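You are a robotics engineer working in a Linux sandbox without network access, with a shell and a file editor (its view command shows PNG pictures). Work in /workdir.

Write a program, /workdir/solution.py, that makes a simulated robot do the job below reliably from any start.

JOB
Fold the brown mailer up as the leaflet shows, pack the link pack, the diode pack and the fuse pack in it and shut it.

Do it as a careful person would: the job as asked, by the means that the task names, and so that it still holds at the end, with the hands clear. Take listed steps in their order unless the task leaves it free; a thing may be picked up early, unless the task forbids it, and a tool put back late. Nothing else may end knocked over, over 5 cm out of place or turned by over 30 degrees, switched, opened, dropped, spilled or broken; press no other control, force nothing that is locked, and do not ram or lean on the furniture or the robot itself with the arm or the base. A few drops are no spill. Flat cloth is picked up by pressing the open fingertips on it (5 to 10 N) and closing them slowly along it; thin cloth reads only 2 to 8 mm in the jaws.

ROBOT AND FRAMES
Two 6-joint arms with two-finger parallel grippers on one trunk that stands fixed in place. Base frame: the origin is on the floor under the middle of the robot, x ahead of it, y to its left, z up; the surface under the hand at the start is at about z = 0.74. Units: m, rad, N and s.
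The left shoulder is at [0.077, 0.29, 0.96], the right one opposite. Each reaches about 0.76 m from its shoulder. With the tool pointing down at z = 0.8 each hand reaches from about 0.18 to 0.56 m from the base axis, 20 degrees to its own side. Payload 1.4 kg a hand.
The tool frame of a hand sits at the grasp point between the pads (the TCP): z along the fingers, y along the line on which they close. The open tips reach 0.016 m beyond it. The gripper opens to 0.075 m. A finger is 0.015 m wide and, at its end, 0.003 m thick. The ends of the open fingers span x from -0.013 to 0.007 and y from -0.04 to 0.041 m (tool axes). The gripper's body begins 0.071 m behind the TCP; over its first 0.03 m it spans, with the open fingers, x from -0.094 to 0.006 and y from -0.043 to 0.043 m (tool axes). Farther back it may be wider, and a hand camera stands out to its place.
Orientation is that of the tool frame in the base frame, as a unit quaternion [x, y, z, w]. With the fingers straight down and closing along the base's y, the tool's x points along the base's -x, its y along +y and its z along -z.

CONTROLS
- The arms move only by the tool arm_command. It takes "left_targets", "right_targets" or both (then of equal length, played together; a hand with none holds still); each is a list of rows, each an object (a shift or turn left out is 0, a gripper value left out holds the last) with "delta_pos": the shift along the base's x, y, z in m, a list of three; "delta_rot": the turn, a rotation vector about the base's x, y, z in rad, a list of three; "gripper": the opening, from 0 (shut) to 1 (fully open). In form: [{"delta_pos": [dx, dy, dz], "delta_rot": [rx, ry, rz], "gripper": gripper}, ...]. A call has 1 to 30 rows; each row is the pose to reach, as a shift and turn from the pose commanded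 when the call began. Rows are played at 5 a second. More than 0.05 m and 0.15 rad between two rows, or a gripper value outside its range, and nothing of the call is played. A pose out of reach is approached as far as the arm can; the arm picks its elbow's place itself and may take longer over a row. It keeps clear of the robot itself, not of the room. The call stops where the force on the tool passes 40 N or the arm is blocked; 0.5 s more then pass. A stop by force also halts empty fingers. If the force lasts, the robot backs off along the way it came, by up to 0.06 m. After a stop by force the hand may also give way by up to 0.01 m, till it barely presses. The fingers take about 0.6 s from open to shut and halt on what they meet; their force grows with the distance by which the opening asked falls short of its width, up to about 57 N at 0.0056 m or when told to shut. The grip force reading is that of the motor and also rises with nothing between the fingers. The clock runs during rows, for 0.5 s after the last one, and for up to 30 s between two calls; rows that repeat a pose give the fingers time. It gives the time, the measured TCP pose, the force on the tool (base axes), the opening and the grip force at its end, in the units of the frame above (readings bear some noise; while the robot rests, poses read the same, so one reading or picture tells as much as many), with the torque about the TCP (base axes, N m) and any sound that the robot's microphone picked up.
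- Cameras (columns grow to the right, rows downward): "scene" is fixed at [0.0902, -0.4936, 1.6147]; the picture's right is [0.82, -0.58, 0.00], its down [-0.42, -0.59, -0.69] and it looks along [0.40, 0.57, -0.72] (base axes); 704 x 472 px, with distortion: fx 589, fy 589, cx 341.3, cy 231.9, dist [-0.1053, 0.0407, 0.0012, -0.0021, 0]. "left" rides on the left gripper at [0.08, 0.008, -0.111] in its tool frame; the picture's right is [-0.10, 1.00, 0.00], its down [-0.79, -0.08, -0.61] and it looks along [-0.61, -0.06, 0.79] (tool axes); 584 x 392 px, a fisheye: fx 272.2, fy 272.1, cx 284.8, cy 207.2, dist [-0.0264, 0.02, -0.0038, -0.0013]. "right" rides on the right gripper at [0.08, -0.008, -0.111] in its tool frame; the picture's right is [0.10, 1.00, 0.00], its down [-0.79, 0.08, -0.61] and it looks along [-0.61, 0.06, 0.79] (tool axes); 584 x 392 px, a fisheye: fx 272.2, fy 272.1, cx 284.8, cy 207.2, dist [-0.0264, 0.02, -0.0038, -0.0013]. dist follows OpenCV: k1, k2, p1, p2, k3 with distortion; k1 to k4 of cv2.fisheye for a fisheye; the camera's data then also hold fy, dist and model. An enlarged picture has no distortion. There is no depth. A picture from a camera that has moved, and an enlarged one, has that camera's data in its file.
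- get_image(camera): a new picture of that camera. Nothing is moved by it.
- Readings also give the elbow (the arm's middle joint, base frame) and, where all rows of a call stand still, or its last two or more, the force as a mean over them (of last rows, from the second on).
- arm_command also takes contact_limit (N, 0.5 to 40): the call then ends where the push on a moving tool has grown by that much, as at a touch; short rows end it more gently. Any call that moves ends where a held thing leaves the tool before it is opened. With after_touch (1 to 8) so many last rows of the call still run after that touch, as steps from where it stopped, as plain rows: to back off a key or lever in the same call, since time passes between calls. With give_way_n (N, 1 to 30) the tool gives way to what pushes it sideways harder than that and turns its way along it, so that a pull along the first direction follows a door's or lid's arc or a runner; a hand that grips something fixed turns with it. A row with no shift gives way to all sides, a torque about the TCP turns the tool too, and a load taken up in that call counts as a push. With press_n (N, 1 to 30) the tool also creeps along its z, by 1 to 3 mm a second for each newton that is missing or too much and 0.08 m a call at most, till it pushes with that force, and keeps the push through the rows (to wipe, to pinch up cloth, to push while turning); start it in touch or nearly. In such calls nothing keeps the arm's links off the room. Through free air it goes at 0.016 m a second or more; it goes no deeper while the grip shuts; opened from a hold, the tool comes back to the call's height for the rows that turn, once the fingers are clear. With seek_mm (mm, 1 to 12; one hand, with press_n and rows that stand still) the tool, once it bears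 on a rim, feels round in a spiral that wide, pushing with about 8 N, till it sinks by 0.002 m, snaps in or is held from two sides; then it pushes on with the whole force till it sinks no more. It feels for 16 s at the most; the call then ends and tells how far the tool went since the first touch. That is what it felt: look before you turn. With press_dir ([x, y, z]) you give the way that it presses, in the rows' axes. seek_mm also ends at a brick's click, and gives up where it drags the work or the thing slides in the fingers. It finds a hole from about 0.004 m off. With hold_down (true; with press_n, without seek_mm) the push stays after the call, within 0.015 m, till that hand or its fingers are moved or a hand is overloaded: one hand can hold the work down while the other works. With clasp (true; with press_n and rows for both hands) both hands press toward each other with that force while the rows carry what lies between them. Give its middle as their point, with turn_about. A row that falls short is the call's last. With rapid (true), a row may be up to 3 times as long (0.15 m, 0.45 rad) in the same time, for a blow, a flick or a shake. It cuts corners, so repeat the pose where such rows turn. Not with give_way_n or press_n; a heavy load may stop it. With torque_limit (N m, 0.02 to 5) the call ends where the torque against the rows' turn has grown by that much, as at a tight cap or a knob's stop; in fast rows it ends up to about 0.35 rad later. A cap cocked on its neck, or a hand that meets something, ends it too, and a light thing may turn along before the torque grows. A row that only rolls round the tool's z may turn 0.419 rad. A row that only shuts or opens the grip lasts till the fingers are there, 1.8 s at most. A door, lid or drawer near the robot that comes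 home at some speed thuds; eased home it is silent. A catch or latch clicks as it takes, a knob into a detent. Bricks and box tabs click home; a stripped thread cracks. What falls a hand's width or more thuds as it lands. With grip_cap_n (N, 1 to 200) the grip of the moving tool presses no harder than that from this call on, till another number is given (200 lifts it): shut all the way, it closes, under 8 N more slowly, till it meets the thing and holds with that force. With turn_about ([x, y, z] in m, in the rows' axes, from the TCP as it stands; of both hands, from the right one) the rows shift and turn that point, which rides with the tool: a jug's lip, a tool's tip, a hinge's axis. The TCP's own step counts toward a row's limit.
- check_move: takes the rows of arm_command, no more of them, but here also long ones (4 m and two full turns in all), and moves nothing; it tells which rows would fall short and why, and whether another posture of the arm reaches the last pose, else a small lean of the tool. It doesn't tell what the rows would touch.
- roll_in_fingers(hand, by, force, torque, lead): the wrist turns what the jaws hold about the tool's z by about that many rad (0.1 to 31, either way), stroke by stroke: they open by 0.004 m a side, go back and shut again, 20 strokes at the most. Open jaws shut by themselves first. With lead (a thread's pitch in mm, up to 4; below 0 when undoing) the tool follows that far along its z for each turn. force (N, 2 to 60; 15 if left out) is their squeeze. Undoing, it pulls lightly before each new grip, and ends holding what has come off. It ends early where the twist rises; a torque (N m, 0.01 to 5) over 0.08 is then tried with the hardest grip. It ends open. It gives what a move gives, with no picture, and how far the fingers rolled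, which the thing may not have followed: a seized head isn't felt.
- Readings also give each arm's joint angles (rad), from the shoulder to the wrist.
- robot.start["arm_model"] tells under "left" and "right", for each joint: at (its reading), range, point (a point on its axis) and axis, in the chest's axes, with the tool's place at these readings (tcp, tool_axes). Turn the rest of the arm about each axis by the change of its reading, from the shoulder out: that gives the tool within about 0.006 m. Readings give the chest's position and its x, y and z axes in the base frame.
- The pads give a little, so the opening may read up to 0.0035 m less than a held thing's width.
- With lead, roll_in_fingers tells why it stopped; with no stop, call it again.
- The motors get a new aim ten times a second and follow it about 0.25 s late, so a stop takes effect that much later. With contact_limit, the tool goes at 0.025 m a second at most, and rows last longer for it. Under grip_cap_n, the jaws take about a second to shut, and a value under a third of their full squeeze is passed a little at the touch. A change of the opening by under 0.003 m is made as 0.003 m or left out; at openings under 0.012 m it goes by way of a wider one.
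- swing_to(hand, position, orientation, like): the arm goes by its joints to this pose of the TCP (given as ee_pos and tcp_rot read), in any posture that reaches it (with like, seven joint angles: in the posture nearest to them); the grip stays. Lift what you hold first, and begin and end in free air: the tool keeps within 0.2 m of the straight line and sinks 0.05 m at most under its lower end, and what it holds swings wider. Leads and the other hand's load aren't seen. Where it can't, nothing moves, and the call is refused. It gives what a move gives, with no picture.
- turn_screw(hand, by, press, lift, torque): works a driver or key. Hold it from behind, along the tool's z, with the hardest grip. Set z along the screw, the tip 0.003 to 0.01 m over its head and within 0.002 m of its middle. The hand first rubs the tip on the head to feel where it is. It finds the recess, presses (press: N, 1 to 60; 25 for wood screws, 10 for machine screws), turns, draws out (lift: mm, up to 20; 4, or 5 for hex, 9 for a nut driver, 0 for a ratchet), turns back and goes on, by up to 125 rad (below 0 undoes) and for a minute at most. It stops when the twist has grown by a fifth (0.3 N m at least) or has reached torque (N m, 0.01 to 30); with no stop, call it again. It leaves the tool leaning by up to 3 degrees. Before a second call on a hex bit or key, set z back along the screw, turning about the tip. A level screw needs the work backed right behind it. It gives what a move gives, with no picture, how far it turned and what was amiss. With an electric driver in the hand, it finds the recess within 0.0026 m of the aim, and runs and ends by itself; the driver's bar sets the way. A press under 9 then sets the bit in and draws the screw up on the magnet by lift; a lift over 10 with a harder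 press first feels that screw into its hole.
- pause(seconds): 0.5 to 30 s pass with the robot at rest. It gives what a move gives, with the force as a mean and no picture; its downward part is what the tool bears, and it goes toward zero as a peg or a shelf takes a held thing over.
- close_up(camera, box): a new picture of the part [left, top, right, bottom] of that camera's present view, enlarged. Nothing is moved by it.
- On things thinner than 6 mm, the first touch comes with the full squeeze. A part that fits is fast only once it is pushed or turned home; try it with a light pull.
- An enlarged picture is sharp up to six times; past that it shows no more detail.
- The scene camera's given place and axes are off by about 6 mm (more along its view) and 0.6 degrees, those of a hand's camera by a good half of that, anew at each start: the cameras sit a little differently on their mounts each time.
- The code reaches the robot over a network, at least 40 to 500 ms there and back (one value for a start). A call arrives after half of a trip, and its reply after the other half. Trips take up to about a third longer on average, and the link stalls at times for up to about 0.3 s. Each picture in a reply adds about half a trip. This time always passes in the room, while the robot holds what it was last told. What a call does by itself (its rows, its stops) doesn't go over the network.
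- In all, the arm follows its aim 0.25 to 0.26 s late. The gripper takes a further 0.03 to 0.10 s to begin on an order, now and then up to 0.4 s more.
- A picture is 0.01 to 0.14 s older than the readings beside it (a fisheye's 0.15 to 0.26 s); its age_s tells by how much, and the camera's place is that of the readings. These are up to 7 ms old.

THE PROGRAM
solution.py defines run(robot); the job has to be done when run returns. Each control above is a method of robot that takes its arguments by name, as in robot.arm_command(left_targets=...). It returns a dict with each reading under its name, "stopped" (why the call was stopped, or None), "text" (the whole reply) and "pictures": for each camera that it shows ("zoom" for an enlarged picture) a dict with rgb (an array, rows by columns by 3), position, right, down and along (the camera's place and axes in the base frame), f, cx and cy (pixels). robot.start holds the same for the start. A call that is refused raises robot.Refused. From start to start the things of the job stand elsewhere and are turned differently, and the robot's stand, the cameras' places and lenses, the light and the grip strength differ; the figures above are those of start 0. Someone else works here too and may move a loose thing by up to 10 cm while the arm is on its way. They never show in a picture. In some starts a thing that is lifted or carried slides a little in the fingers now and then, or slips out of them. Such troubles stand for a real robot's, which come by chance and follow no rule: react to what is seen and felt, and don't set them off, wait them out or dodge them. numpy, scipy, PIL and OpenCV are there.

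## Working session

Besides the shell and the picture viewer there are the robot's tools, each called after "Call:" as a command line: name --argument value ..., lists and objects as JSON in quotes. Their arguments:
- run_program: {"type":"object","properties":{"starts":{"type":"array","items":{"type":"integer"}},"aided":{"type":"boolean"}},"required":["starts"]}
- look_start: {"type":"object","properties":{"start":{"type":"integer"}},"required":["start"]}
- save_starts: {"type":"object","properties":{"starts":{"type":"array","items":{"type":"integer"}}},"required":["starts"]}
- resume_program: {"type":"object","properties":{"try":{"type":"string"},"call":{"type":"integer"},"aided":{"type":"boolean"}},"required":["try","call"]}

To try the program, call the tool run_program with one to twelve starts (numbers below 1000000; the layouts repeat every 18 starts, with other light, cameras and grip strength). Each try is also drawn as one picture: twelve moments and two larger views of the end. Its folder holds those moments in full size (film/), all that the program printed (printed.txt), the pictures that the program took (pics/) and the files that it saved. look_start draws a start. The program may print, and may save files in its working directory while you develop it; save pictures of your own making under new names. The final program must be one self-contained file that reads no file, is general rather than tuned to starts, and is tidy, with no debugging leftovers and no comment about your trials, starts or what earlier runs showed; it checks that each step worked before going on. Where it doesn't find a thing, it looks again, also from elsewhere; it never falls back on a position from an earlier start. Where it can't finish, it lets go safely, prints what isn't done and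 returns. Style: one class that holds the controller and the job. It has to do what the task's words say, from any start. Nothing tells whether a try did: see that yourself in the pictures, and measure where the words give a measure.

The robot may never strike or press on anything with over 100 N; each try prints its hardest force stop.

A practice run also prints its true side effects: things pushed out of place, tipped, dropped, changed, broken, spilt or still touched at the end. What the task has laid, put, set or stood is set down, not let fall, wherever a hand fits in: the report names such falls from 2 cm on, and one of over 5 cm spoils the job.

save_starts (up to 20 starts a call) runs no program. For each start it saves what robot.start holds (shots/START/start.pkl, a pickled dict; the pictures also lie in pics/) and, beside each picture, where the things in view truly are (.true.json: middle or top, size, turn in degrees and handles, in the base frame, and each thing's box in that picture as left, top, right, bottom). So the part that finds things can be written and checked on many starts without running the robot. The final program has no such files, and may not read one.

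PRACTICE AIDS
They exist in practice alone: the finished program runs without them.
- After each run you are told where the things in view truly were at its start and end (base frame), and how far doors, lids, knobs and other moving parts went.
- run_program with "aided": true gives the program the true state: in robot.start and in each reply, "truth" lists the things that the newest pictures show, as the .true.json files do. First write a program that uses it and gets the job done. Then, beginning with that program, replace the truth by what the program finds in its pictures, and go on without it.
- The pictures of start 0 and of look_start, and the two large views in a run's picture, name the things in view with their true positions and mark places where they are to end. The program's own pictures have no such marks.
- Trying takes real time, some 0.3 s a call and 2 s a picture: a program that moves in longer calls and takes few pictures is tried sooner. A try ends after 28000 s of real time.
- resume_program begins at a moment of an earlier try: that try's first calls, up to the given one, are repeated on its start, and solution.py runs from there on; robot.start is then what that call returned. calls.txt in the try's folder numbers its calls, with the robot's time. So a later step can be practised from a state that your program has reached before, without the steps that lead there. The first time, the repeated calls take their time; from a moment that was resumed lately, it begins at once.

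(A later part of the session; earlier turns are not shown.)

```bash
cd /workdir; ls; ls dev; wc -l dev/*.py
```

```text
__pycache__
dev
geo.py
pics
runs
shots
solution.py
start0
an1.py
an2.py
b.sh
cal0.py
cal_0.py
cal_4.py
core.py
dry.py
e1.py
e10.py
e11.py
e12.py
e13.py
e14.py
e15.py
e16.py
e17.py
e18.py
e19.py
e2.py
e20.py
e21.py
e3.py
e4.py
e5.py
e6.py
e7.py
e8.py
e9.py
flat.py
lay.py
lib.py
mont.py
plan.py
r.py
rect.py
shape.py
st.py
steps.py
   24 dev/an1.py
   34 dev/an2.py
   17 dev/cal0.py
    5 dev/cal_0.py
    5 dev/cal_4.py
   91 dev/core.py
  139 dev/dry.py
   22 dev/e1.py
   17 dev/e10.py
   28 dev/e11.py
   23 dev/e12.py
   14 dev/e13.py
   18 dev/e14.py
    8 dev/e15.py
    5 dev/e16.py
    9 dev/e17.py
   45 dev/e18.py
   41 dev/e19.py
   20 dev/e2.py
   52 dev/e20.py
   18 dev/e21.py
   28 dev/e3.py
   13 dev/e4.py
   21 dev/e5.py
   14 dev/e6.py
   28 dev/e7.py
   25 dev/e8.py
   22 dev/e9.py
   54 dev/flat.py
   22 dev/lay.py
  132 dev/lib.py
   10 dev/mont.py
   35 dev/plan.py
   10 dev/r.py
   27 dev/rect.py
   26 dev/shape.py
    8 dev/st.py
   52 dev/steps.py
 1162 total
```

```bash
cd /workdir; cat dev/lib.py dev/core.py dev/shape.py
```

```text
import pickle, time
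import numpy as np, cv2
from PIL import Image
from scipy.spatial.transform import Rotation as Rot
np.set_printoptions(precision=4, suppress=True, linewidth=200)
D = np.pi / 180
def rv(v): return Rot.from_rotvec(v).as_matrix()
def rx(a): return rv([a * D, 0, 0])
def ry(a): return rv([0, a * D, 0])
def rz(a): return rv([0, 0, a * D])
def log(R): return Rot.from_matrix(R).as_rotvec()
DOWN = np.diag([-1., 1, -1])
def pose(p, R=np.eye(3)):
    T = np.eye(4); T[:3, :3] = R; T[:3, 3] = p; return T
def inv(T): return pose(-T[:3, :3].T @ T[:3, 3], T[:3, :3].T)
def ap(T, P): return np.asarray(P, float) @ T[:3, :3].T + T[:3, 3]
def blend(A, B, s):
    return pose(A[:3, 3] + s * (B[:3, 3] - A[:3, 3]), rv(s * log(B[:3, :3] @ A[:3, :3].T)) @ A[:3, :3])
HANDS = ('left', 'right')
Q0 = np.array([0, 0, np.pi / 2, np.pi / 2, np.pi / 2, 0])
LO = np.array([-2.583, -1.5359, .0349, -1.5359, .0349, -2.0595]); HI = np.array([3.019, 2.0595, 3.0543, 1.5359, 3.1067, 2.0595])
def chain(h):
    s = 1 if h == 'left' else -1
    P = np.array([[.06, 0, -.0409], [.08, 0, 0], [.08, 0, .264], [.325, 0, .324], [.3645, 0, .25], [.325, 0, .2146], [.281, 0, .0837]]) + [0, .3 * s, .96]
    A = np.array([[0, 0, -s], [0, 1, 0], [0, 1, 0], [0, 1, 0], [s, 0, 0], [0, 0, s]], float)
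    return P, A
def rod(a, t):
    K = np.array([[0, -a[2], a[1]], [a[2], 0, -a[0]], [-a[1], a[0], 0]])
    return np.eye(3) + np.sin(t) * K + (1 - np.cos(t)) * K @ K
def fk(h, q, full=False):
    P, A = chain(h); R = DOWN.copy()
    for i in range(6):
        M = rod(A[i], q[i] - Q0[i])
        P[i + 1:] = (P[i + 1:] - P[i]) @ M.T + P[i]; A[i + 1:] = A[i + 1:] @ M.T; R = M @ R
    T = pose(P[6], R)
    return (T, P, A) if full else T
def jac(P, A): return np.vstack([np.cross(A, P[6] - P[:6]).T, A.T])
def ik(h, T, q=None):
    s = 1 if h == 'left' else -1
    w = ap(T, [-.044, 0, -.1663]) - [.06, .3 * s, .96]; az = np.arctan2(w[1], w[0])
    M = rod([0, 0, 1], -az) @ T[:3, :3] @ DOWN; phi = np.arctan2(M[0, 2], M[2, 2])
    r, z = np.hypot(w[0], w[1]) + .074 * np.sin(phi) - .02, w[2] + .074 * np.cos(phi); a, b = .264, np.hypot(.245, .06)
    c = (r * r + z * z - a * a - b * b) / (2 * a * b); e = np.arccos(np.clip(c, -1, 1))
    q2 = np.arctan2(r, z) - np.arctan2(b * np.sin(e), a + b * np.cos(e)); q3 = e + np.arctan2(.06, .245)
    q = np.array([-s * az, q2, q3, phi - q2 - q3 + np.pi, np.pi / 2 - s * np.arcsin(np.clip(M[1, 2], -1, 1)), s * np.arctan2(M[1, 0], M[1, 1])])
    return np.clip(q, LO, HI), max((LO - q).max(), (q - HI).max(), c - 1)
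def campose(p): return pose(p['position'], Rot.from_matrix(np.array([p['right'], p['down'], p['along']]).T).as_matrix())
def project(p, P, C=None):
    C = campose(p) if C is None else C
    X = ap(inv(C), P); x = X[..., :2] / X[..., 2:]
    m = p.get('model'); r2 = (x ** 2).sum(-1, keepdims=True)
    if m == 'fisheye':
        k = p['dist']; rho = np.linalg.norm(X[..., :2], axis=-1, keepdims=True) + 1e-12; t = np.arctan2(rho, X[..., 2:])
        x = X[..., :2] / rho * t * (1 + k[0] * t ** 2 + k[1] * t ** 4 + k[2] * t ** 6 + k[3] * t ** 8)
    elif m == 'radial':
        k1, k2, p1, p2, k3 = p['dist']; a, b = x[..., :1], x[..., 1:]
        x = x * (1 + k1 * r2 + k2 * r2 ** 2 + k3 * r2 ** 3) + np.concatenate([2 * p1 * a * b + p2 * (r2 + 2 * a * a), p1 * (r2 + 2 * b * b) + 2 * p2 * a * b], -1)
    return x * [p['f'], p.get('fy', p['f'])] + [p['cx'], p['cy']]
class Base:
    def __init__(s, robot):
        s.robot = robot; s.r = robot.start; s.T = {}; s.n = 0; s.log = []; s.truth = {}
        s.take(robot.start)
        s.cmd = {h: s.T[h].copy() for h in HANDS}
        s.grip = {h: min(1, s.r[h + '_grip_width'] / .075) for h in HANDS}
    def take(s, r):
        if 'left_ee_pos' in r:
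            s.r = r
            for h in HANDS: s.T[h] = pose(r[h + '_ee_pos'], Rot.from_quat(r[h + '_tcp_rot']).as_matrix())
        for t in r.get('truth', []): s.truth[t['name'].replace('brown mailer ', '')] = t
        s.seen = [t['name'].replace('brown mailer ', '') for t in r.get('truth', [])]
        s.last = r
        return r
    def note(s, tag=''):
        s.log.append(dict(tag=tag, cmd={h: s.cmd[h].copy() for h in HANDS}, read={k: v for k, v in s.r.items() if k not in ('pictures', 'truth', 'text', 'arm_model')}, truth=dict(s.truth), seen=list(s.seen)))
    def save(s): pickle.dump(s.log, open('log.pkl', 'wb'))
    def q(s, h): return np.delete(s.r[h + '_joint angles'], 2)
    def swing(s, h, T):
        q, e = ik(h, T)
        r = s.take(s.robot.swing_to(hand=h, position=T[:3, 3].tolist(), orientation=Rot.from_matrix(T[:3, :3]).as_quat().tolist(), like=np.insert(q, 2, 0).tolist()))
        s.cmd[h] = T.copy(); return r
    def go(s, left=None, right=None, step=.03, turn=.12, hold=0, **kw):
        """keys: list of pose or (pose, grip); both lists the same length"""
        keys = {h: k for h, k in zip(HANDS, (left, right)) if k is not None}
        keys = {h: (k if isinstance(k, list) else [k]) for h, k in keys.items()}
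        keys = {h: [x if isinstance(x, tuple) else (x, None) for x in k] for h, k in keys.items()}
        rows = {h: [] for h in keys}; cur = {h: s.cmd[h] for h in keys}
        for i in range(len(next(iter(keys.values())))):
            n = 1
            for h in keys:
                B = keys[h][i][0]
                n = max(n, int(np.ceil(np.linalg.norm(B[:3, 3] - cur[h][:3, 3]) / step)), int(np.ceil(np.linalg.norm(log(B[:3, :3] @ cur[h][:3, :3].T)) / turn)))
            for h in keys:
                B, g = keys[h][i]
                rows[h] += [(blend(cur[h], B, (j + 1) / n), g) for j in range(n)]; cur[h] = B
        for h in keys: rows[h] += [rows[h][-1]] * hold
        N = len(next(iter(rows.values())))
        for a in range(0, N, 30):
            args = {}
            for h in keys:
                C = s.cmd[h]; L = []
                for T, g in rows[h][a:a + 30]:
                    row = dict(delta_pos=(T[:3, 3] - C[:3, 3]).tolist(), delta_rot=log(T[:3, :3] @ C[:3, :3].T).tolist())
                    if g is not None: row['gripper'] = float(g); s.grip[h] = g
                    L.append(row)
                args[h + '_targets'] = L
            r = s.take(s.robot.arm_command(**args, **kw))
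            for h in keys: s.cmd[h] = rows[h][a:a + 30][-1][0]
            if any('out of reach' in k for k in r): r['stopped'] = 'SHORT ' + str([v for k, v in r.items() if 'out of reach' in k])
            if r['stopped']:
                print('STOPPED', r['stopped'])
                for h in HANDS: s.cmd[h] = s.T[h].copy()
                break
        return r
    def pic(s, cam, name=None, box=None):
        r = s.take(s.robot.close_up(camera=cam, box=[int(b) for b in box]) if box is not None else s.robot.get_image(camera=cam))
        p = r['pictures']['zoom' if box is not None else cam]
        if name:
            Image.fromarray(p['rgb']).save(name + '.png')
            pickle.dump(dict(p, read={k: v for k, v in s.r.items() if k not in ('pictures', 'truth')}, truth=r.get('truth'), cmd=s.cmd), open(name + '.pkl', 'wb'))
        return p
    def zoom(s, P, half, name=None):
        sc = s.scene
        c = project(sc, np.array(P)); w = half * sc['f'] / np.linalg.norm(np.array(P) - sc['position'])
        return s.pic('scene', name, [max(0, c[0] - w * 1.45), max(0, c[1] - w), min(703, c[0] + w * 1.45), min(471, c[1] + w)])
    def show(s, tag='', hands=HANDS):
        for h in hands:
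            E = s.T[h][:3, 3] - s.cmd[h][:3, 3]
            print(f"{tag} t={s.r['t']} {h[0]} p={s.T[h][:3,3]} err={np.round(E*1000,1)} rerr={np.round(log(s.T[h][:3,:3]@s.cmd[h][:3,:3].T)/D,1)} F={s.r[h+'_contact_force']} w={s.r[h+'_grip_width']}")
    def angles(s, tag=''):
        print(tag, {''.join(w[0] for w in n.split()) if ' ' in n else n: t['now'] for n, t in s.truth.items() if 'now' in t and n in s.seen}, [s.truth['brown mailer'][k] for k in ('centre', 'yaw', 'tilt')])
    def boxpose(s):
        m = s.truth['brown mailer']; return pose([m['centre'][0], m['centre'][1], .74], rz(m['yaw'] + 90))
DEAD = np.array([.006, .028, .015, .014, .015, .014]); BIAS = np.array([0, .004, .002, .001, 0, 0])
LASH = np.array([.0033, .0012, 0, .002, .0014, .0008]); FLEX = np.array([0, .0009, .001, .008, .005, 0])
KP = np.array([80., 80, 80, 10, 10, 10])
TIP = np.array([.001, 0, .016])
def grav(T, P, A):
    m = [(1.2, (P[1] + P[2]) / 2, 2), (1.0, (P[2] + P[3]) / 2, 3), (.4, P[3], 3), (.4, P[4], 4), (.35, P[5], 5), (.5, ap(T, [-.044, 0, -.09]), 6)]
    return np.array([sum(-9.81 * w * (A[j, 0] * (c - P[j])[1] - A[j, 1] * (c - P[j])[0]) for w, c, n in m if n > j) for j in range(6)])
def hand(p, yaw=0, tx=0, ty=0, at=TIP):
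    """tool pose with point `at` at p; fingers lean toward +X by tx and toward +Y by ty; camera towards 180+yaw"""
    R = rv(np.array([ty, -tx, 0]) * D) @ rz(yaw) @ DOWN
    return pose(np.array(p, float) - R @ at, R)
class Core(Base):
    def __init__(s, robot, state=None):
        Base.__init__(s, robot)
        s.off = {h: np.zeros(6) for h in HANDS}; s.qc = {h: s.q(h) for h in HANDS}
        s.aim = {h: s.T[h].copy() for h in HANDS}; s.qa = {h: s.q(h) for h in HANDS}; s.sg = {h: np.zeros(6) for h in HANDS}; s.push = {h: np.zeros(3) for h in HANDS}
        s.marks = {}
        if state: s.__dict__.update(state)
        else: s.scene = {k: v for k, v in robot.start['pictures']['scene'].items() if k != 'rgb'}
    def take(s, r):
        if r is not s.robot.start: s.n += 1; open('text.txt', 'a').write(f'=== {s.n} {r.get("stopped")}\n' + r.get('text', '') + '\n')
        return Base.take(s, r)
    def snap(s):
        STATES[s.n] = pickle.dumps({k: v for k, v in s.__dict__.items() if k not in ('robot', 'last', 'log', 'r')} | {'r': {k: v for k, v in s.r.items() if k not in ('pictures', 'truth', 'text', 'arm_model')}})
    def mark(s, name=''): s.snap(); print('MARK', name, s.n)
    def qtrue(s, h):
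        q = s.q(h); return q + s.off[h] + FLEX * grav(*fk(h, q, True)) - LASH * np.tanh((s.qc[h] - q) / .004)
    def true(s, h): return fk(h, s.qtrue(h))
    def tip(s, h, at=TIP): return ap(inv(s.B) @ s.true(h), at)
    def load(s, h):
        q = s.q(h); T, P, A = fk(h, q, True); e = s.qc[h] - q + BIAS
        tau = KP * np.sign(e) * np.maximum(0, np.abs(e) - DEAD); J = np.cross(A, ap(T, TIP) - P[:6])
        w = 1 / (KP * DEAD)
        return s.B[:3, :3].T @ np.linalg.lstsq(J * w[:, None], tau * w, rcond=None)[0]
    def jump(s, h, T):
        T = s.B @ T; q, e = ik(h, T); assert e < 1e-3, ('unreachable', h, q, e)
        s.qc[h] = q - s.off[h] - FLEX * grav(*fk(h, q, True)); s.swing(h, fk(h, s.qc[h]))
        s.qa[h] = s.qtrue(h); s.aim[h] = fk(h, s.qa[h]); s.sg[h] = np.zeros(6); s.push[h] = np.zeros(3)
    def travel(s, left=None, right=None, hold=0, **kw): return s.move(left, right, step=.04, turn=.13, hold=hold, joint=True, **kw)
    def move(s, left=None, right=None, step=.012, turn=.08, hold=1, joint=False, **kw):
        keys = {h: k if isinstance(k, list) else [k] for h, k in zip(HANDS, (left, right)) if k is not None}
        keys = {h: [(tuple(x) + (None, None))[:3] if isinstance(x, tuple) else (x, None, None) for x in k] for h, k in keys.items()}
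        rows = {h: [] for h in keys}; aims = {h: [] for h in keys}; s.twist = getattr(s, 'twist', {h: np.zeros(3) for h in HANDS})
        for i in range(len(next(iter(keys.values())))):
            goal = {h: s.B @ keys[h][i][0] for h in keys}
            n = max(max(int(np.ceil(np.linalg.norm(goal[h][:3, 3] - s.aim[h][:3, 3]) / step)), int(np.ceil(np.linalg.norm(log(goal[h][:3, :3] @ s.aim[h][:3, :3].T)) / turn)), 1) for h in keys)
            n = max([n] + [int(np.ceil(np.linalg.norm(s.B[:3, :3] @ np.array(keys[h][i][2], float)[:3] - s.push[h]) / 4)) for h in keys if keys[h][i][2] is not None])
            for h in keys:
                _, g, f = keys[h][i]; f, m = (s.push[h], s.twist[h]) if f is None else np.r_[f, 0, 0, 0][:6].reshape(2, 3) @ s.B[:3, :3].T
                qa = s.qa[h]; qb, e = ik(h, goal[h]); assert e < 0, ('IK short', h, i, round(e, 4), qb, ap(inv(s.B) @ goal[h], TIP))
                for j in range(n):
                    u = (j + 1) / n
                    T = blend(pose(ap(s.aim[h], TIP), s.aim[h][:3, :3]), pose(ap(goal[h], TIP), goal[h][:3, :3]), u) @ pose(-TIP)
                    q, e = ik(h, T, s.qa[h])
                    if joint or e > 0: q, e = qa + u * (qb - qa), -1
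                    F, P, A = fk(h, q, True)
                    assert e < 0, ('IK short', h, round(e, 4), q, ap(inv(s.B) @ T, TIP))
                    s.sg[h] = np.clip(s.sg[h] + (q - s.qa[h]) / .002, -1, 1); s.qa[h] = q
                    tau = np.cross(A, ap(F, TIP) - P[:6]) @ (s.push[h] + u * (f - s.push[h])) + A @ (s.twist[h] + u * (m - s.twist[h]))
                    qc = np.clip(q - s.off[h] - FLEX * grav(F, P, A) + (DEAD + LASH) * s.sg[h] - BIAS + tau / KP, LO + .01, HI - .01)
                    rows[h].append((fk(h, qc), g)); s.qc[h] = qc; aims[h].append((q, s.grip[h] if g is None else g))
                s.aim[h] = goal[h]; s.push[h] = f; s.twist[h] = m
        if type(s.robot).__name__ == 'Fake': s.robot.watch(s, aims)
        r = s.go(**rows, step=.049, turn=.149, hold=hold, **kw)
        if r['stopped']:
            for h in HANDS: s.qc[h] = s.q(h); s.qa[h] = s.qtrue(h); s.aim[h] = s.true(h); s.push[h] = np.zeros(3); s.twist[h] = np.zeros(3)
        s.snap()
        if r['stopped'] and 'contact_limit' not in kw: s.tell('STOP'); raise SystemExit
        return r
    def tell(s, tag='', hands=HANDS, parts=None):
        s.snap(); out = f"#{s.n} {tag:8s}"
        for h in hands:
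            out += f" {h[0]} tip={np.round(s.tip(h)*1000,1)} e={np.round((s.tip(h)-ap(inv(s.B)@s.aim[h],TIP))*1000,1)} F={np.round(s.load(h),1)} w={s.r[h+'_grip_width']*1000:.1f},{s.r[h+'_finger_force']}"
        m = s.truth.get('brown mailer')
        if m:
            X = inv(s.B) @ s.boxpose()
            out += f" box={np.round(X[:2,3]*1000).astype(int)},{log(X[:3,:3])[2]/D:.0f},t{m['tilt']}"
        out += ' ' + ' '.join(f"{''.join(w[0] for w in n.split()) if ' ' in n else n}={t['now']:.0f}" for n, t in s.truth.items() if 'now' in t and n in s.seen and abs(t['now']) > .5)
        print(' '.join(out.split()).replace('[ ', '['))
    def shot(s, name, p=(0, 0, .03), half=.11): return s.zoom(ap(s.B, p), half, name)
STATES = {}
def run(robot):
    try: main(robot)
    except SystemExit: pass
    finally: pickle.dump(STATES, open('states.pkl', 'wb'))
def stiff(s, h):
    T, P, A = fk(h, s.qa[h], True); J = np.cross(A, ap(T, TIP) - P[:6]) @ s.B[:3, :3]
    return np.linalg.inv(J.T @ (J / KP[:, None]))
def err(s, h): return ap(inv(s.B) @ s.aim[h], TIP) - s.tip(h)
def need(s, h, gain=1.): return s.B[:3, :3].T @ s.push[h] + gain * s.stiff(h) @ s.err(h)
Core.stiff = stiff; Core.err = err; Core.need = need
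def _m(p): return [(x, -y) for x, y in p[::-1]]
def _sym(p): return p + _m(p)
_ear = [(59.5, 100), (119, 100), (117.5, 126), (103, 152.5), (64, 152.5), (59.5, 148)]
_wing = [(123, 92), (223, 92), (204, 147), (168, 147), (145, 131), (130, 115), (124, 100)]
PANELS = {'floor': (None, None, None, _sym([(56.5, 103), (-56.5, 103)])),
          'fw': ('floor', (-56.5, 0), (0, 1), _sym([(-56.5, 100), (-121.5, 100)])),
          'bw': ('floor', (56.5, 0), (0, -1), _sym([(121.8, 100), (56.5, 100)])),
          'lid': ('bw', (121.8, 0), (0, -1), _sym([(230.5, 92), (121.8, 92)])),
          'tuck': ('lid', (230.5, 0), (0, -1), _sym([(288.5, 67.5), (285.8, 77.5), (278.5, 84.8), (268.5, 87.5), (230.5, 87.5)]))}
for _s, _k in ((1, 'l'), (-1, 'r')):
    _f = (lambda p: p) if _s > 0 else _m
    PANELS[_k + 'fe'] = ('fw', (0, 100 * _s), (_s, 0), _f([(-x, y) for x, y in _ear[::-1]]))
    PANELS[_k + 'be'] = ('bw', (0, 100 * _s), (_s, 0), _f(_ear))
    PANELS[_k + 'ow'] = ('floor', (0, 103.2 * _s), (_s, 0), _f([(-57.5, 103.2), (57.5, 103.2), (57.5, 168.3), (-57.5, 168.3)]))
    PANELS[_k + 'wt'] = (_k + 'ow', (0, 168.3 * _s), (_s, 0), _f([(-54, 168.3), (54, 168.3), (54, 175), (-54, 175)]))
    PANELS[_k + 'iw'] = (_k + 'wt', (0, 175 * _s), (_s, 0), _f([(-54, 175), (54, 175), (51, 237.5), (-51, 237.5)]))
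    PANELS[_k + 'lw'] = ('lid', (0, 92 * _s), (_s, 0), _f(_wing))
def frames(ang):
    F = {}
    for n, (par, piv, ax, poly) in PANELS.items():
        if par is None: F[n] = np.eye(4); continue
        c = np.array([piv[0], piv[1], 1.5]) / 1000; R = rod([*ax, 0], ang.get(n, 0) * D)
        F[n] = F[par] @ pose(c - R @ c, R)
    return F
def corners(n, z=1.5): return np.array([(x, y, z) for x, y in PANELS[n][3]]) / 1000
def on(ang, n, x, y, z=1.5): return ap(frames(ang)[n], np.array([x, y, z]) / 1000)
```

```bash
cd /workdir; cat dev/steps.py dev/e19.py dev/e20.py dev/e21.py dev/r.py dev/b.sh; cat dev/cal_0.py
```

```text
Z=np.array([0,0,1.])
def up(T,z): return pose([0,0,z])@T
def back(T,d): return T@pose([0,0,-d])
def face(F,x,y,ang,flip):
    z=np.array([np.cos(ang*D),np.sin(ang*D),0]); yy=np.array([0,0,flip]); R=np.c_[np.cross(yy,z),yy,z]
    return F@pose(np.array([x,y,1.5])/1000-R@TIP,R)
def fix(s):
    s.B=s.boxpose()@s.dB
def pinch(s,h,P,out,rho,width,yaw,tx=0,ty=0,first=None,gap=.01):
    P=np.array(P); axis=np.cross(out,Z); side=-np.sign(hand(P,yaw,tx,ty)[:3,1]@out); edge=P@out+width
    toe=lambda w:np.array([.001,side*(w/2+.001),.016])
    def G(a,w):
        R=rod(axis,a*D); return pose(P-R@P,R)@hand(P,yaw,tx,ty,toe(w))
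    s.move(**{h:(first or [])+[(up(G(4,.075),.05),1)]},step=.035,turn=.13,hold=0)
    s.move(**{h:(up(G(4,.075),.008),1)},hold=0); s.tell('over',[h])
    s.move(**{h:[(G(4,.075),1,[0,0,-2])]*2+[(G(4,.075),1,[0,0,-14])]},step=.004,hold=0); s.tell('press',[h])
    P[:2]=s.tip(h,toe(.075))[:2]; w=min(.075,edge+gap-P@out-.001); print(P,w)
    s.move(**{h:[(G(4,w),w/.075)]*2+[(G(-2.5,w),w/.075,[0,0,-22])]},hold=1,grip_cap_n=20); s.tell('set',[h])
    s.move(**{h:(G(-2.5,edge-P@out),0)},hold=4,grip_cap_n=10); s.tell('shut',[h])
    w=s.r[h+'_grip_width']
    s.move(**{h:[(G(a,w),0) for a in np.linspace(0,rho,5)]},turn=.08); s.tell('roll',[h]); s.shot('roll',P,.09)
    s.move(**{h:[(G(rho,.075),1)]*4+[(G(rho,.075),1,[0,0,0]),(up(back(G(rho,.075),.02),.035),1)]},hold=0,step=.02); s.tell('rest',[h])
def hold(s,h,T,first=None,F=15,g=0):
    s.move(**{h:(first or [])+[(up(T,.06),g)]},step=.035,turn=.13,hold=0,grip_cap_n=20)
    s.move(**{h:[(up(T,.008),g),(up(T,.004),g),(T,g,[0,0,-2]),(T,g,[0,0,-F])]},step=.015,hold=0); s.tell('hold',[h])
def lift(s,h,more=()):
    T=inv(s.B)@s.aim[h]
    s.move(**{h:[(T,None,[0,0,0]),up(back(T,.06),.02)]+list(more)},step=.03,turn=.13,hold=0)
def drag(s,x,y):
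    X=inv(s.B)@pose([x,y,.74]); H={h:hand([0,k*.135,.003],0,10,-k*10) for h,k in zip(HANDS,(1,-1))}
    for h in HANDS: s.jump(h,up(H[h],.08))
    s.move(**{h:[(up(H[h],.008),0),(up(H[h],.004),0),(H[h],0,[0,0,-2]),(H[h],0,[0,0,-6])] for h in HANDS},step=.015); s.tell('on')
    f={h:(X@H[h]-H[h])[:3,3] for h in HANDS}; f={h:2.4*f[h]/np.linalg.norm(f[h])-6*Z for h in HANDS}
    s.move(**{h:[(H[h],0,f[h]),(X@H[h],0,f[h]),(X@H[h],0,-6*Z)] for h in HANDS},step=.006); s.tell('dragged')
    s.move(**{h:[(X@H[h],0,0*Z),(up(X@H[h],.1),0)] for h in HANDS},step=.03,hold=0); s.tell('off')
    if type(s.robot).__name__=='Fake': s.truth['brown mailer'].update(centre=[x,y,.741],yaw=-90)
def wing(a,b,g): return face(frames({'bw':a,'lid':b,'rlw':g})['rlw'],170,-112,108,1)
def backwall(s,a0):
    T=wing(a0-2,0,30); d=np.array([.1,1,0])
    s.move(right=[(pose(-.07*d+.03*Z)@T,1),(pose(-.05*d)@T,1)],step=.035,turn=.13,hold=0); s.move(right=(T,1),hold=1); s.tell('round',['right'])
    s.move(right=(T,0),hold=4,grip_cap_n=200); s.tell('grip',['right'])
    hold(s,'left',hand([-.03,.06,.003],-80,15,-20))
    push=lambda a,f,g=3:ry(-a)@[-g,0,f]
    for a,b,g,f in[(70,0,15,1.9),(90,0,5,2.3),(110,0,-3,2.6)]:
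        s.move(right=(wing(a,b,g),0,push(a,f))); s.tell(f'a{a}',['right'])
    lift(s,'left',[hand([-.06,.24,.16],-40,15,-20)])
    for a,b,g,f in[(125,-8,-7,3.2),(137,-17,-10,4),(147,-28,-12,5.5)]:
        s.move(right=(wing(a,b,g),0,push(a,f))); s.tell(f'a{a}',['right'])
    s.move(right=(wing(147,-28,-12),0,s.need('right')),hold=2); s.tell('more',['right'])
    s.move(right=[(wing(120,-20,-8),0,push(120,2)),(wing(87,-10,-3),0,push(87,0,2))]); s.tell('back',['right'])
    T=wing(87,-10,-3); s.move(right=[(T,.5,[0,0,0])]*3+[(back(T,.06),.5)],step=.02); s.tell('free',['right'])
def soft(T,g=None,d=(0,0,1)): return [(pose(np.array(d)*z)@T,g) for z in(.012,.007,.003,0)]
def real(s): return type(s.robot).__name__!='Fake'
def frontwall(s,a0=17):
    w=.045; at=np.array([.001,w/2,.016]); g=w/.075; h='right'
    def P(a,d=0):
        tx=np.interp(a,[17,65,110],[20,20,0]); F=frames({'fw':a})['fw']
        T=hand(ap(F,[-.1215,-.062,0]),90,tx,32,at)@pose([0,0,.016]) if a<90-tx else hand(ap(F,[-.1065,-.055,0]),90,tx,32,at)
        return pose([-d,0,0])@T
    f=lambda a:ry(a)@[0,0,1.4+.021*a]+(ry(70)@[0,0,1.5] if a<60 else 0)
    H=hand([.040,.045,.003],-90,0,-36)
    s.travel(right=(up(P(a0,.014),.06),g),left=(up(H,.06),.3)); hold(s,'left',H,F=25,g=.3)
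    s.move(right=(P(a0,.014),g),hold=0); s.tell('at',[h])
    s.move(right=[(P(a),g,f(a)) for a in(a0,30,45,60,75,90,105,120)],step=.007,hold=0); s.tell('p120',[h]); cur=120
    for a in (137,150,150):
        F=ry(a-cur)@s.need(h)+ry(a)@[0,0,.08*(a-cur)]; F*=min(1,12/np.linalg.norm(F))
        s.move(right=(P(a),g,F),step=.006); s.tell(f'p{a}',[h]); cur=a
    s.move(right=[(P(a),g,f(a)*k) for a,k in((135,.6),(120,.4),(100,.1),(75,0))]+[(up(back(P(75),.04),.01),g)],step=.015,hold=0); s.tell('free',[h])
def tilt(t):
    c=np.array([-.0565,0,0]); R=ry(t); return pose(c-R@c+[0,0,.345*np.sin(t*D)],R)
def FW(t,lean=0): return pose([-.0565,0,.345*np.sin(t*D)],ry(.7*t-lean))@hand([0,.06,.046],-90,0,-30)
def wing(a,b,g): return face(frames({'bw':a,'lid':b,'rlw':g})['rlw'],175,-112,106,1)
def main(robot):
    s=begin(robot); s.dB=pose([-.001,0,0]); fix(s)
    frontwall(s)
    if s.truth['front wall']['now']<70 and real(s): return
    s.travel(right=(hand([.06,-.2,.16],45,0,35),.8)); lift(s,'left',[(up(FW(0),.05),.6),(FW(0),.6)])
    s.move(left=(FW(0),0),hold=3,grip_cap_n=200); s.tell('grip',['left'])
    y=s.B[1,3]; s.move(left=FW(5),step=.015,hold=0); s.B=pose([.30,y+.03,.74],rz(-16))
    s.move(left=[FW(15),FW(26)],step=.015); s.tell('lifted',['left'])
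    W=wing(-5,0,20); p=ap(tilt(26),[.175,-.112,.0015]); W=pose(p+[0,.004,-.032]-min([ap(W,[.001,k*.035,.016]) for k in(1,-1)],key=lambda v:v[2]))@W
    s.travel(right=[(up(back(W,.07),.02),.93),(back(W,.06),.93)]); s.move(right=W); s.tell('round',['right'])
    s.move(right=(W,0),hold=4,grip_cap_n=200); s.tell('grip',['right'])
    if s.r['right_grip_width']<.0005 and real(s): return
    s.B=pose([.34,y+.012,.74],rz(-6)); s.move(left=FW(10),right=wing(20,0,22),step=.015,hold=0)
    s.B=pose([.38,y,.74])
    for a,ab,g,f,G,lean in[(45,45,22,1.4,3,0),(65,65,20,1.8,4,0),(90,85,15,2.5,4,5),(120,95,5,3.8,4,12),(137,100,0,4.4,4,15),(148,102,-3,5,4,15)]:
        F=ry(-a)@[-G,0,f]
        s.move(left=(FW(0,lean),0,[-F[0],0,-5,0,0,-F[0]*.16]),right=(wing(a,ab-a,g),0,F),step=.012); s.tell(f'a{a}')
    s.move(right=(wing(148,-46,-3),0,s.need('right')),hold=2); s.tell('more',['right']); s.shot('over',(0,-.03,.05),.2)
    s.move(left=[(FW(0,8),0,[0,0,-4]),(FW(0,2),0,[0,0,-1])],right=[(wing(120,-30,0),0,[0,0,-3]),(wing(87,-16,3),0,[0,0,-1])]); s.tell('back',['right'])
    T=wing(87,-16,3); s.move(right=[(T,.5,[0,0,0])]*3+[(back(T,.06),.5)],step=.02)
    s.move(left=[(FW(0,2),.5,[0,0,0])]*3+[(up(FW(0,2),.06),.5)],step=.02); s.tell('free',['right']); s.shot('end',(0,-.03,.05),.2)
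def real(s): return type(s.robot).__name__!='Fake'
def frontwall(s,a0=17):
    w=.045; at=np.array([.001,w/2,.016]); g=w/.075; h='right'
    def P(a,d=0):
        tx=np.interp(a,[17,65,110],[20,20,0]); F=frames({'fw':a})['fw']
        T=hand(ap(F,[-.1215,-.062,0]),90,tx,32,at)@pose([0,0,np.interp(a,[17,30],[.012,.016])]) if a<90-tx else hand(ap(F,[-.1065,-.055,0]),90,tx,32,at)
        return pose([-d,0,0])@T
    f=lambda a:ry(a)@[0,0,1.4+.021*a]+(ry(70)@[0,0,1.5] if a<60 else 0)
    H=hand([.040,.045,.003],-90,0,-36)
    s.travel(right=(up(P(a0,.014),.06),g),left=(up(H,.06),.3)); hold(s,'left',H,F=25,g=.3)
    s.move(right=soft(P(a0,.014),g),step=.02,hold=0); s.tell('at',[h])
    s.move(right=[(P(a),g,f(a)) for a in(a0,30,45,60,75,90,105,120)],step=.007,hold=0); s.tell('p120',[h]); cur=120
    def rest(a):
        s.move(right=[(P(b),g,f(b)*k) for b,k in((a-15,.6),(a-30,.4),(a-50,.1),(a-75,0))],step=.015,hold=2); s.tell('rest',[h])
    rest(120); s.move(right=[(P(a),g,f(a)) for a in(75,90,105,120)],step=.007,hold=0); s.tell('again',[h]); s.take(s.robot.pause(seconds=8)); s.tell('held',[h]); rest(120)
    s.move(right=[(P(a),g,f(a)) for a in(75,90,105,120)],step=.007,hold=0)
    for a in (137,150,150):
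        F=ry(a-cur)@s.need(h)+ry(a)@[0,0,.08*(a-cur)]; F*=min(1,12/np.linalg.norm(F))
        s.move(right=(P(a),g,F),step=.006); cur=a
    s.tell('p150',[h]); rest(150); s.move(right=[(P(a),g,f(a)) for a in(90,105,120,135)]+[(P(150),g,F)],step=.007); s.tell('again',[h]); s.take(s.robot.pause(seconds=8)); s.tell('held',[h]); rest(150)
    s.move(right=[(up(back(P(75),.04),.01),g)],step=.015,hold=0)
def tilt(t):
    c=np.array([-.0565,0,0]); R=ry(t); return pose(c-R@c+[0,0,.345*np.sin(t*D)],R)
def FW(t,lean=0): return pose([-.0565,0,.345*np.sin(t*D)],ry(.7*t-lean))@hand([0,.06,.046],-90,0,-30)
def wing(a,b,g): return face(frames({'bw':a,'lid':b,'rlw':g})['rlw'],175,-112,106,1)
def main(robot):
    s=begin(robot); s.dB=pose([-.001,0,0]); fix(s)
    frontwall(s)
    if s.truth['front wall']['now']<70 and real(s): return
    s.travel(right=(hand([.06,-.2,.16],45,0,35),.8)); lift(s,'left',[(up(FW(0),.05),.6),(FW(0),.6)])
    s.move(left=(FW(0),0),hold=3,grip_cap_n=200); s.tell('grip',['left'])
    y=s.B[1,3]; s.move(left=FW(5),step=.015,hold=0); s.B=pose([.30,y+.03,.74],rz(-16))
    s.move(left=[FW(15),FW(26)],step=.015); s.tell('lifted',['left'])
    W=wing(-5,0,20); p=ap(tilt(26),[.175,-.112,.0015]); W=pose(p+[0,.004,-.032]-min([ap(W,[.001,k*.035,.016]) for k in(1,-1)],key=lambda v:v[2]))@W
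    s.travel(right=[(up(back(W,.07),.02),.93),(back(W,.06),.93)]); s.move(right=W); s.tell('round',['right'])
    s.move(right=(W,0),hold=4,grip_cap_n=200); s.tell('grip',['right'])
    if s.r['right_grip_width']<.0005 and real(s): return
    s.B=pose([.34,y+.012,.74],rz(-6)); s.move(left=FW(10),right=wing(20,0,22),step=.015,hold=0)
    s.B=pose([.38,y,.74])
    s.move(left=FW(0),right=wing(42,0,22),step=.015); s.tell('down')
    H=hand([-.012,-.02,.003],-90,8,-33)
    s.move(left=[(FW(0),.3)]*3+[(up(FW(0),.045),.3),(up(H,.085),0)],step=.025,hold=0); hold(s,'left',H,F=25)
    push=lambda a,f,g=1:ry(-a)@[-g,0,f]
    for a,ab,g,f in[(65,65,20,1.8),(90,80,15,2.6),(110,85,10,3.4),(125,88,5,4.2)]:
        s.move(right=(wing(a,ab-a,g),0,push(a,f)),step=.012); s.tell(f'a{a}',['right'])
    s.move(right=(wing(125,-37,5),0,[-.5,0,-7])); s.tell('V',['right'])
    lift(s,'left',[hand([-.08,.2,.16],-60,15,-25)]); s.tell('alone',['right'])
    for a,ab,g,V in[(137,105,-3,6),(148,118,-12,6)]:
        s.move(right=(wing(a,ab-a,g),0,[0,0,-V]),step=.008); s.tell(f'a{a}',['right'])
    s.move(right=(wing(148,-30,-12),0,[0,0,-10]),hold=2); s.tell('more',['right']); s.shot('over',(0,-.03,.05),.2)
    s.move(right=[(wing(120,-20,0),0,[0,0,-5]),(wing(95,-14,3),0,[0,0,-2])]); s.tell('back',['right'])
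    T=wing(95,-14,3); s.move(right=[(T,.5,[0,0,0])]*3+[(back(T,.06),.5)],step=.02); s.tell('free',['right']); s.shot('end',(0,-.03,.05),.2)
def wing(a,b,g): return face(frames({'bw':a,'lid':b,'rlw':g})['rlw'],175,-112,106,1)
def FW(t,lean=0): return pose([-.0565,0,.345*np.sin(t*D)],ry(.7*t-lean))@hand([0,.06,.046],-90,0,-30)
def main(robot):
    s=begin(robot); s.held=('rlw',)
    H=hand([-.005,-.015,.003],-90,10,-20); s.ang={'fw':87,'bw':42}
    s.move(left=[(FW(0),.3)]*3+[(up(FW(0),.045),.3),(up(H,.085),0)],step=.025,hold=0); hold(s,'left',H,F=25)
    push=lambda a,f,g=1:ry(-a)@[-g,0,f]
    s.ang={'fw':87,'bw':100,'lid':-25}
    s.move(right=[(wing(a,ab-a,g),0,push(a,f,G)) for a,ab,g,f,G in[(65,62,20,1.8,1),(85,72,15,2.8,2),(100,75,12,3.6,7)]],step=.012); s.tell('a100',['right'])
    s.move(right=(wing(100,-25,12),0,[-2.2,0,-9])); s.tell('V',['right'])
    lift(s,'left',[hand([-.08,.2,.16],-60,15,-25)]); s.tell('alone',['right']); f=2.6
    for a,ab,g,G,df in[(110,108,0,8,0),(125,116,-7,6,1.3),(138,118,-10,4,1),(150,118,-12,3,1),(150,118,-12,3,1)]:
        s.ang={'fw':87,'bw':a,'lid':ab-a}
        f=min(f+df,11); s.move(right=(wing(a,ab-a,g),0,push(a,f,G)),step=.008); s.tell(f'a{a} {f:.1f}',['right']); f=max(f,s.need('right',.7)@push(a,1,0))
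    s.move(right=(wing(150,-32,-12),0,push(150,min(f,11),3))); s.take(robot.pause(seconds=5)); s.tell('held',['right']); s.shot('over',(0,-.03,.05),.2)
    s.ang={'fw':87,'bw':87,'lid':-12}
    s.move(right=[(wing(125,-22,-3),0,[0,0,-6]),(wing(105,-16,0),0,[0,0,-5]),(wing(87,-12,3),0,[0,0,-2])]); s.tell('back',['right'])
    T=wing(87,-12,3); s.move(right=[(T,.7,[0,0,0])]*3+[(back(T,.08),.7)],step=.02); s.tell('free',['right']); s.shot('end',(0,-.03,.05),.2)
#!/usr/bin/env python3
"""r.py RUN MARK files... : build a solution.py that resumes from a marked state"""
import sys,pickle,base64,zlib,glob
if sys.argv[2].isdigit(): f=glob.glob(f'/workdir/runs/{sys.argv[1]}*/states.pkl')[0]; raw=pickle.load(open(f,'rb'))[int(sys.argv[2])]
else: f=glob.glob(f'/workdir/runs/{sys.argv[1]}*/state_{sys.argv[2]}.pkl')[0]; raw=open(f,'rb').read()
st=pickle.loads(raw)
src=''.join(open('/workdir/dev/'+x).read() for x in ['lib.py','core.py','shape.py'])
src+=f"import base64,zlib\nSTATE=pickle.loads(zlib.decompress(base64.b64decode({base64.b64encode(zlib.compress(raw))!r})))\ndef begin(robot): return Core(robot,STATE)\n"
src+=''.join(open(x).read() for x in sys.argv[3:])
open('/workdir/solution.py','w').write(src); print('try',f.split('/')[-2],'call',st['n'])
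#!/bin/bash
cat /workdir/dev/lib.py "$@" > /workdir/solution.py; python3 -m py_compile /workdir/solution.py
def begin(robot):
    s=Core(robot)
    s.B=s.boxpose()@pose([-.0029,-.0006,0])
    s.off={'left':np.array([-0.0112, -0.0121, 0.0047, 0.0009, -0.0279, -0.0542]),'right':np.array([-0.0047, -0.0032, -0.0054, 0.0194, 0.0073, -0.0238])}
    return s
```

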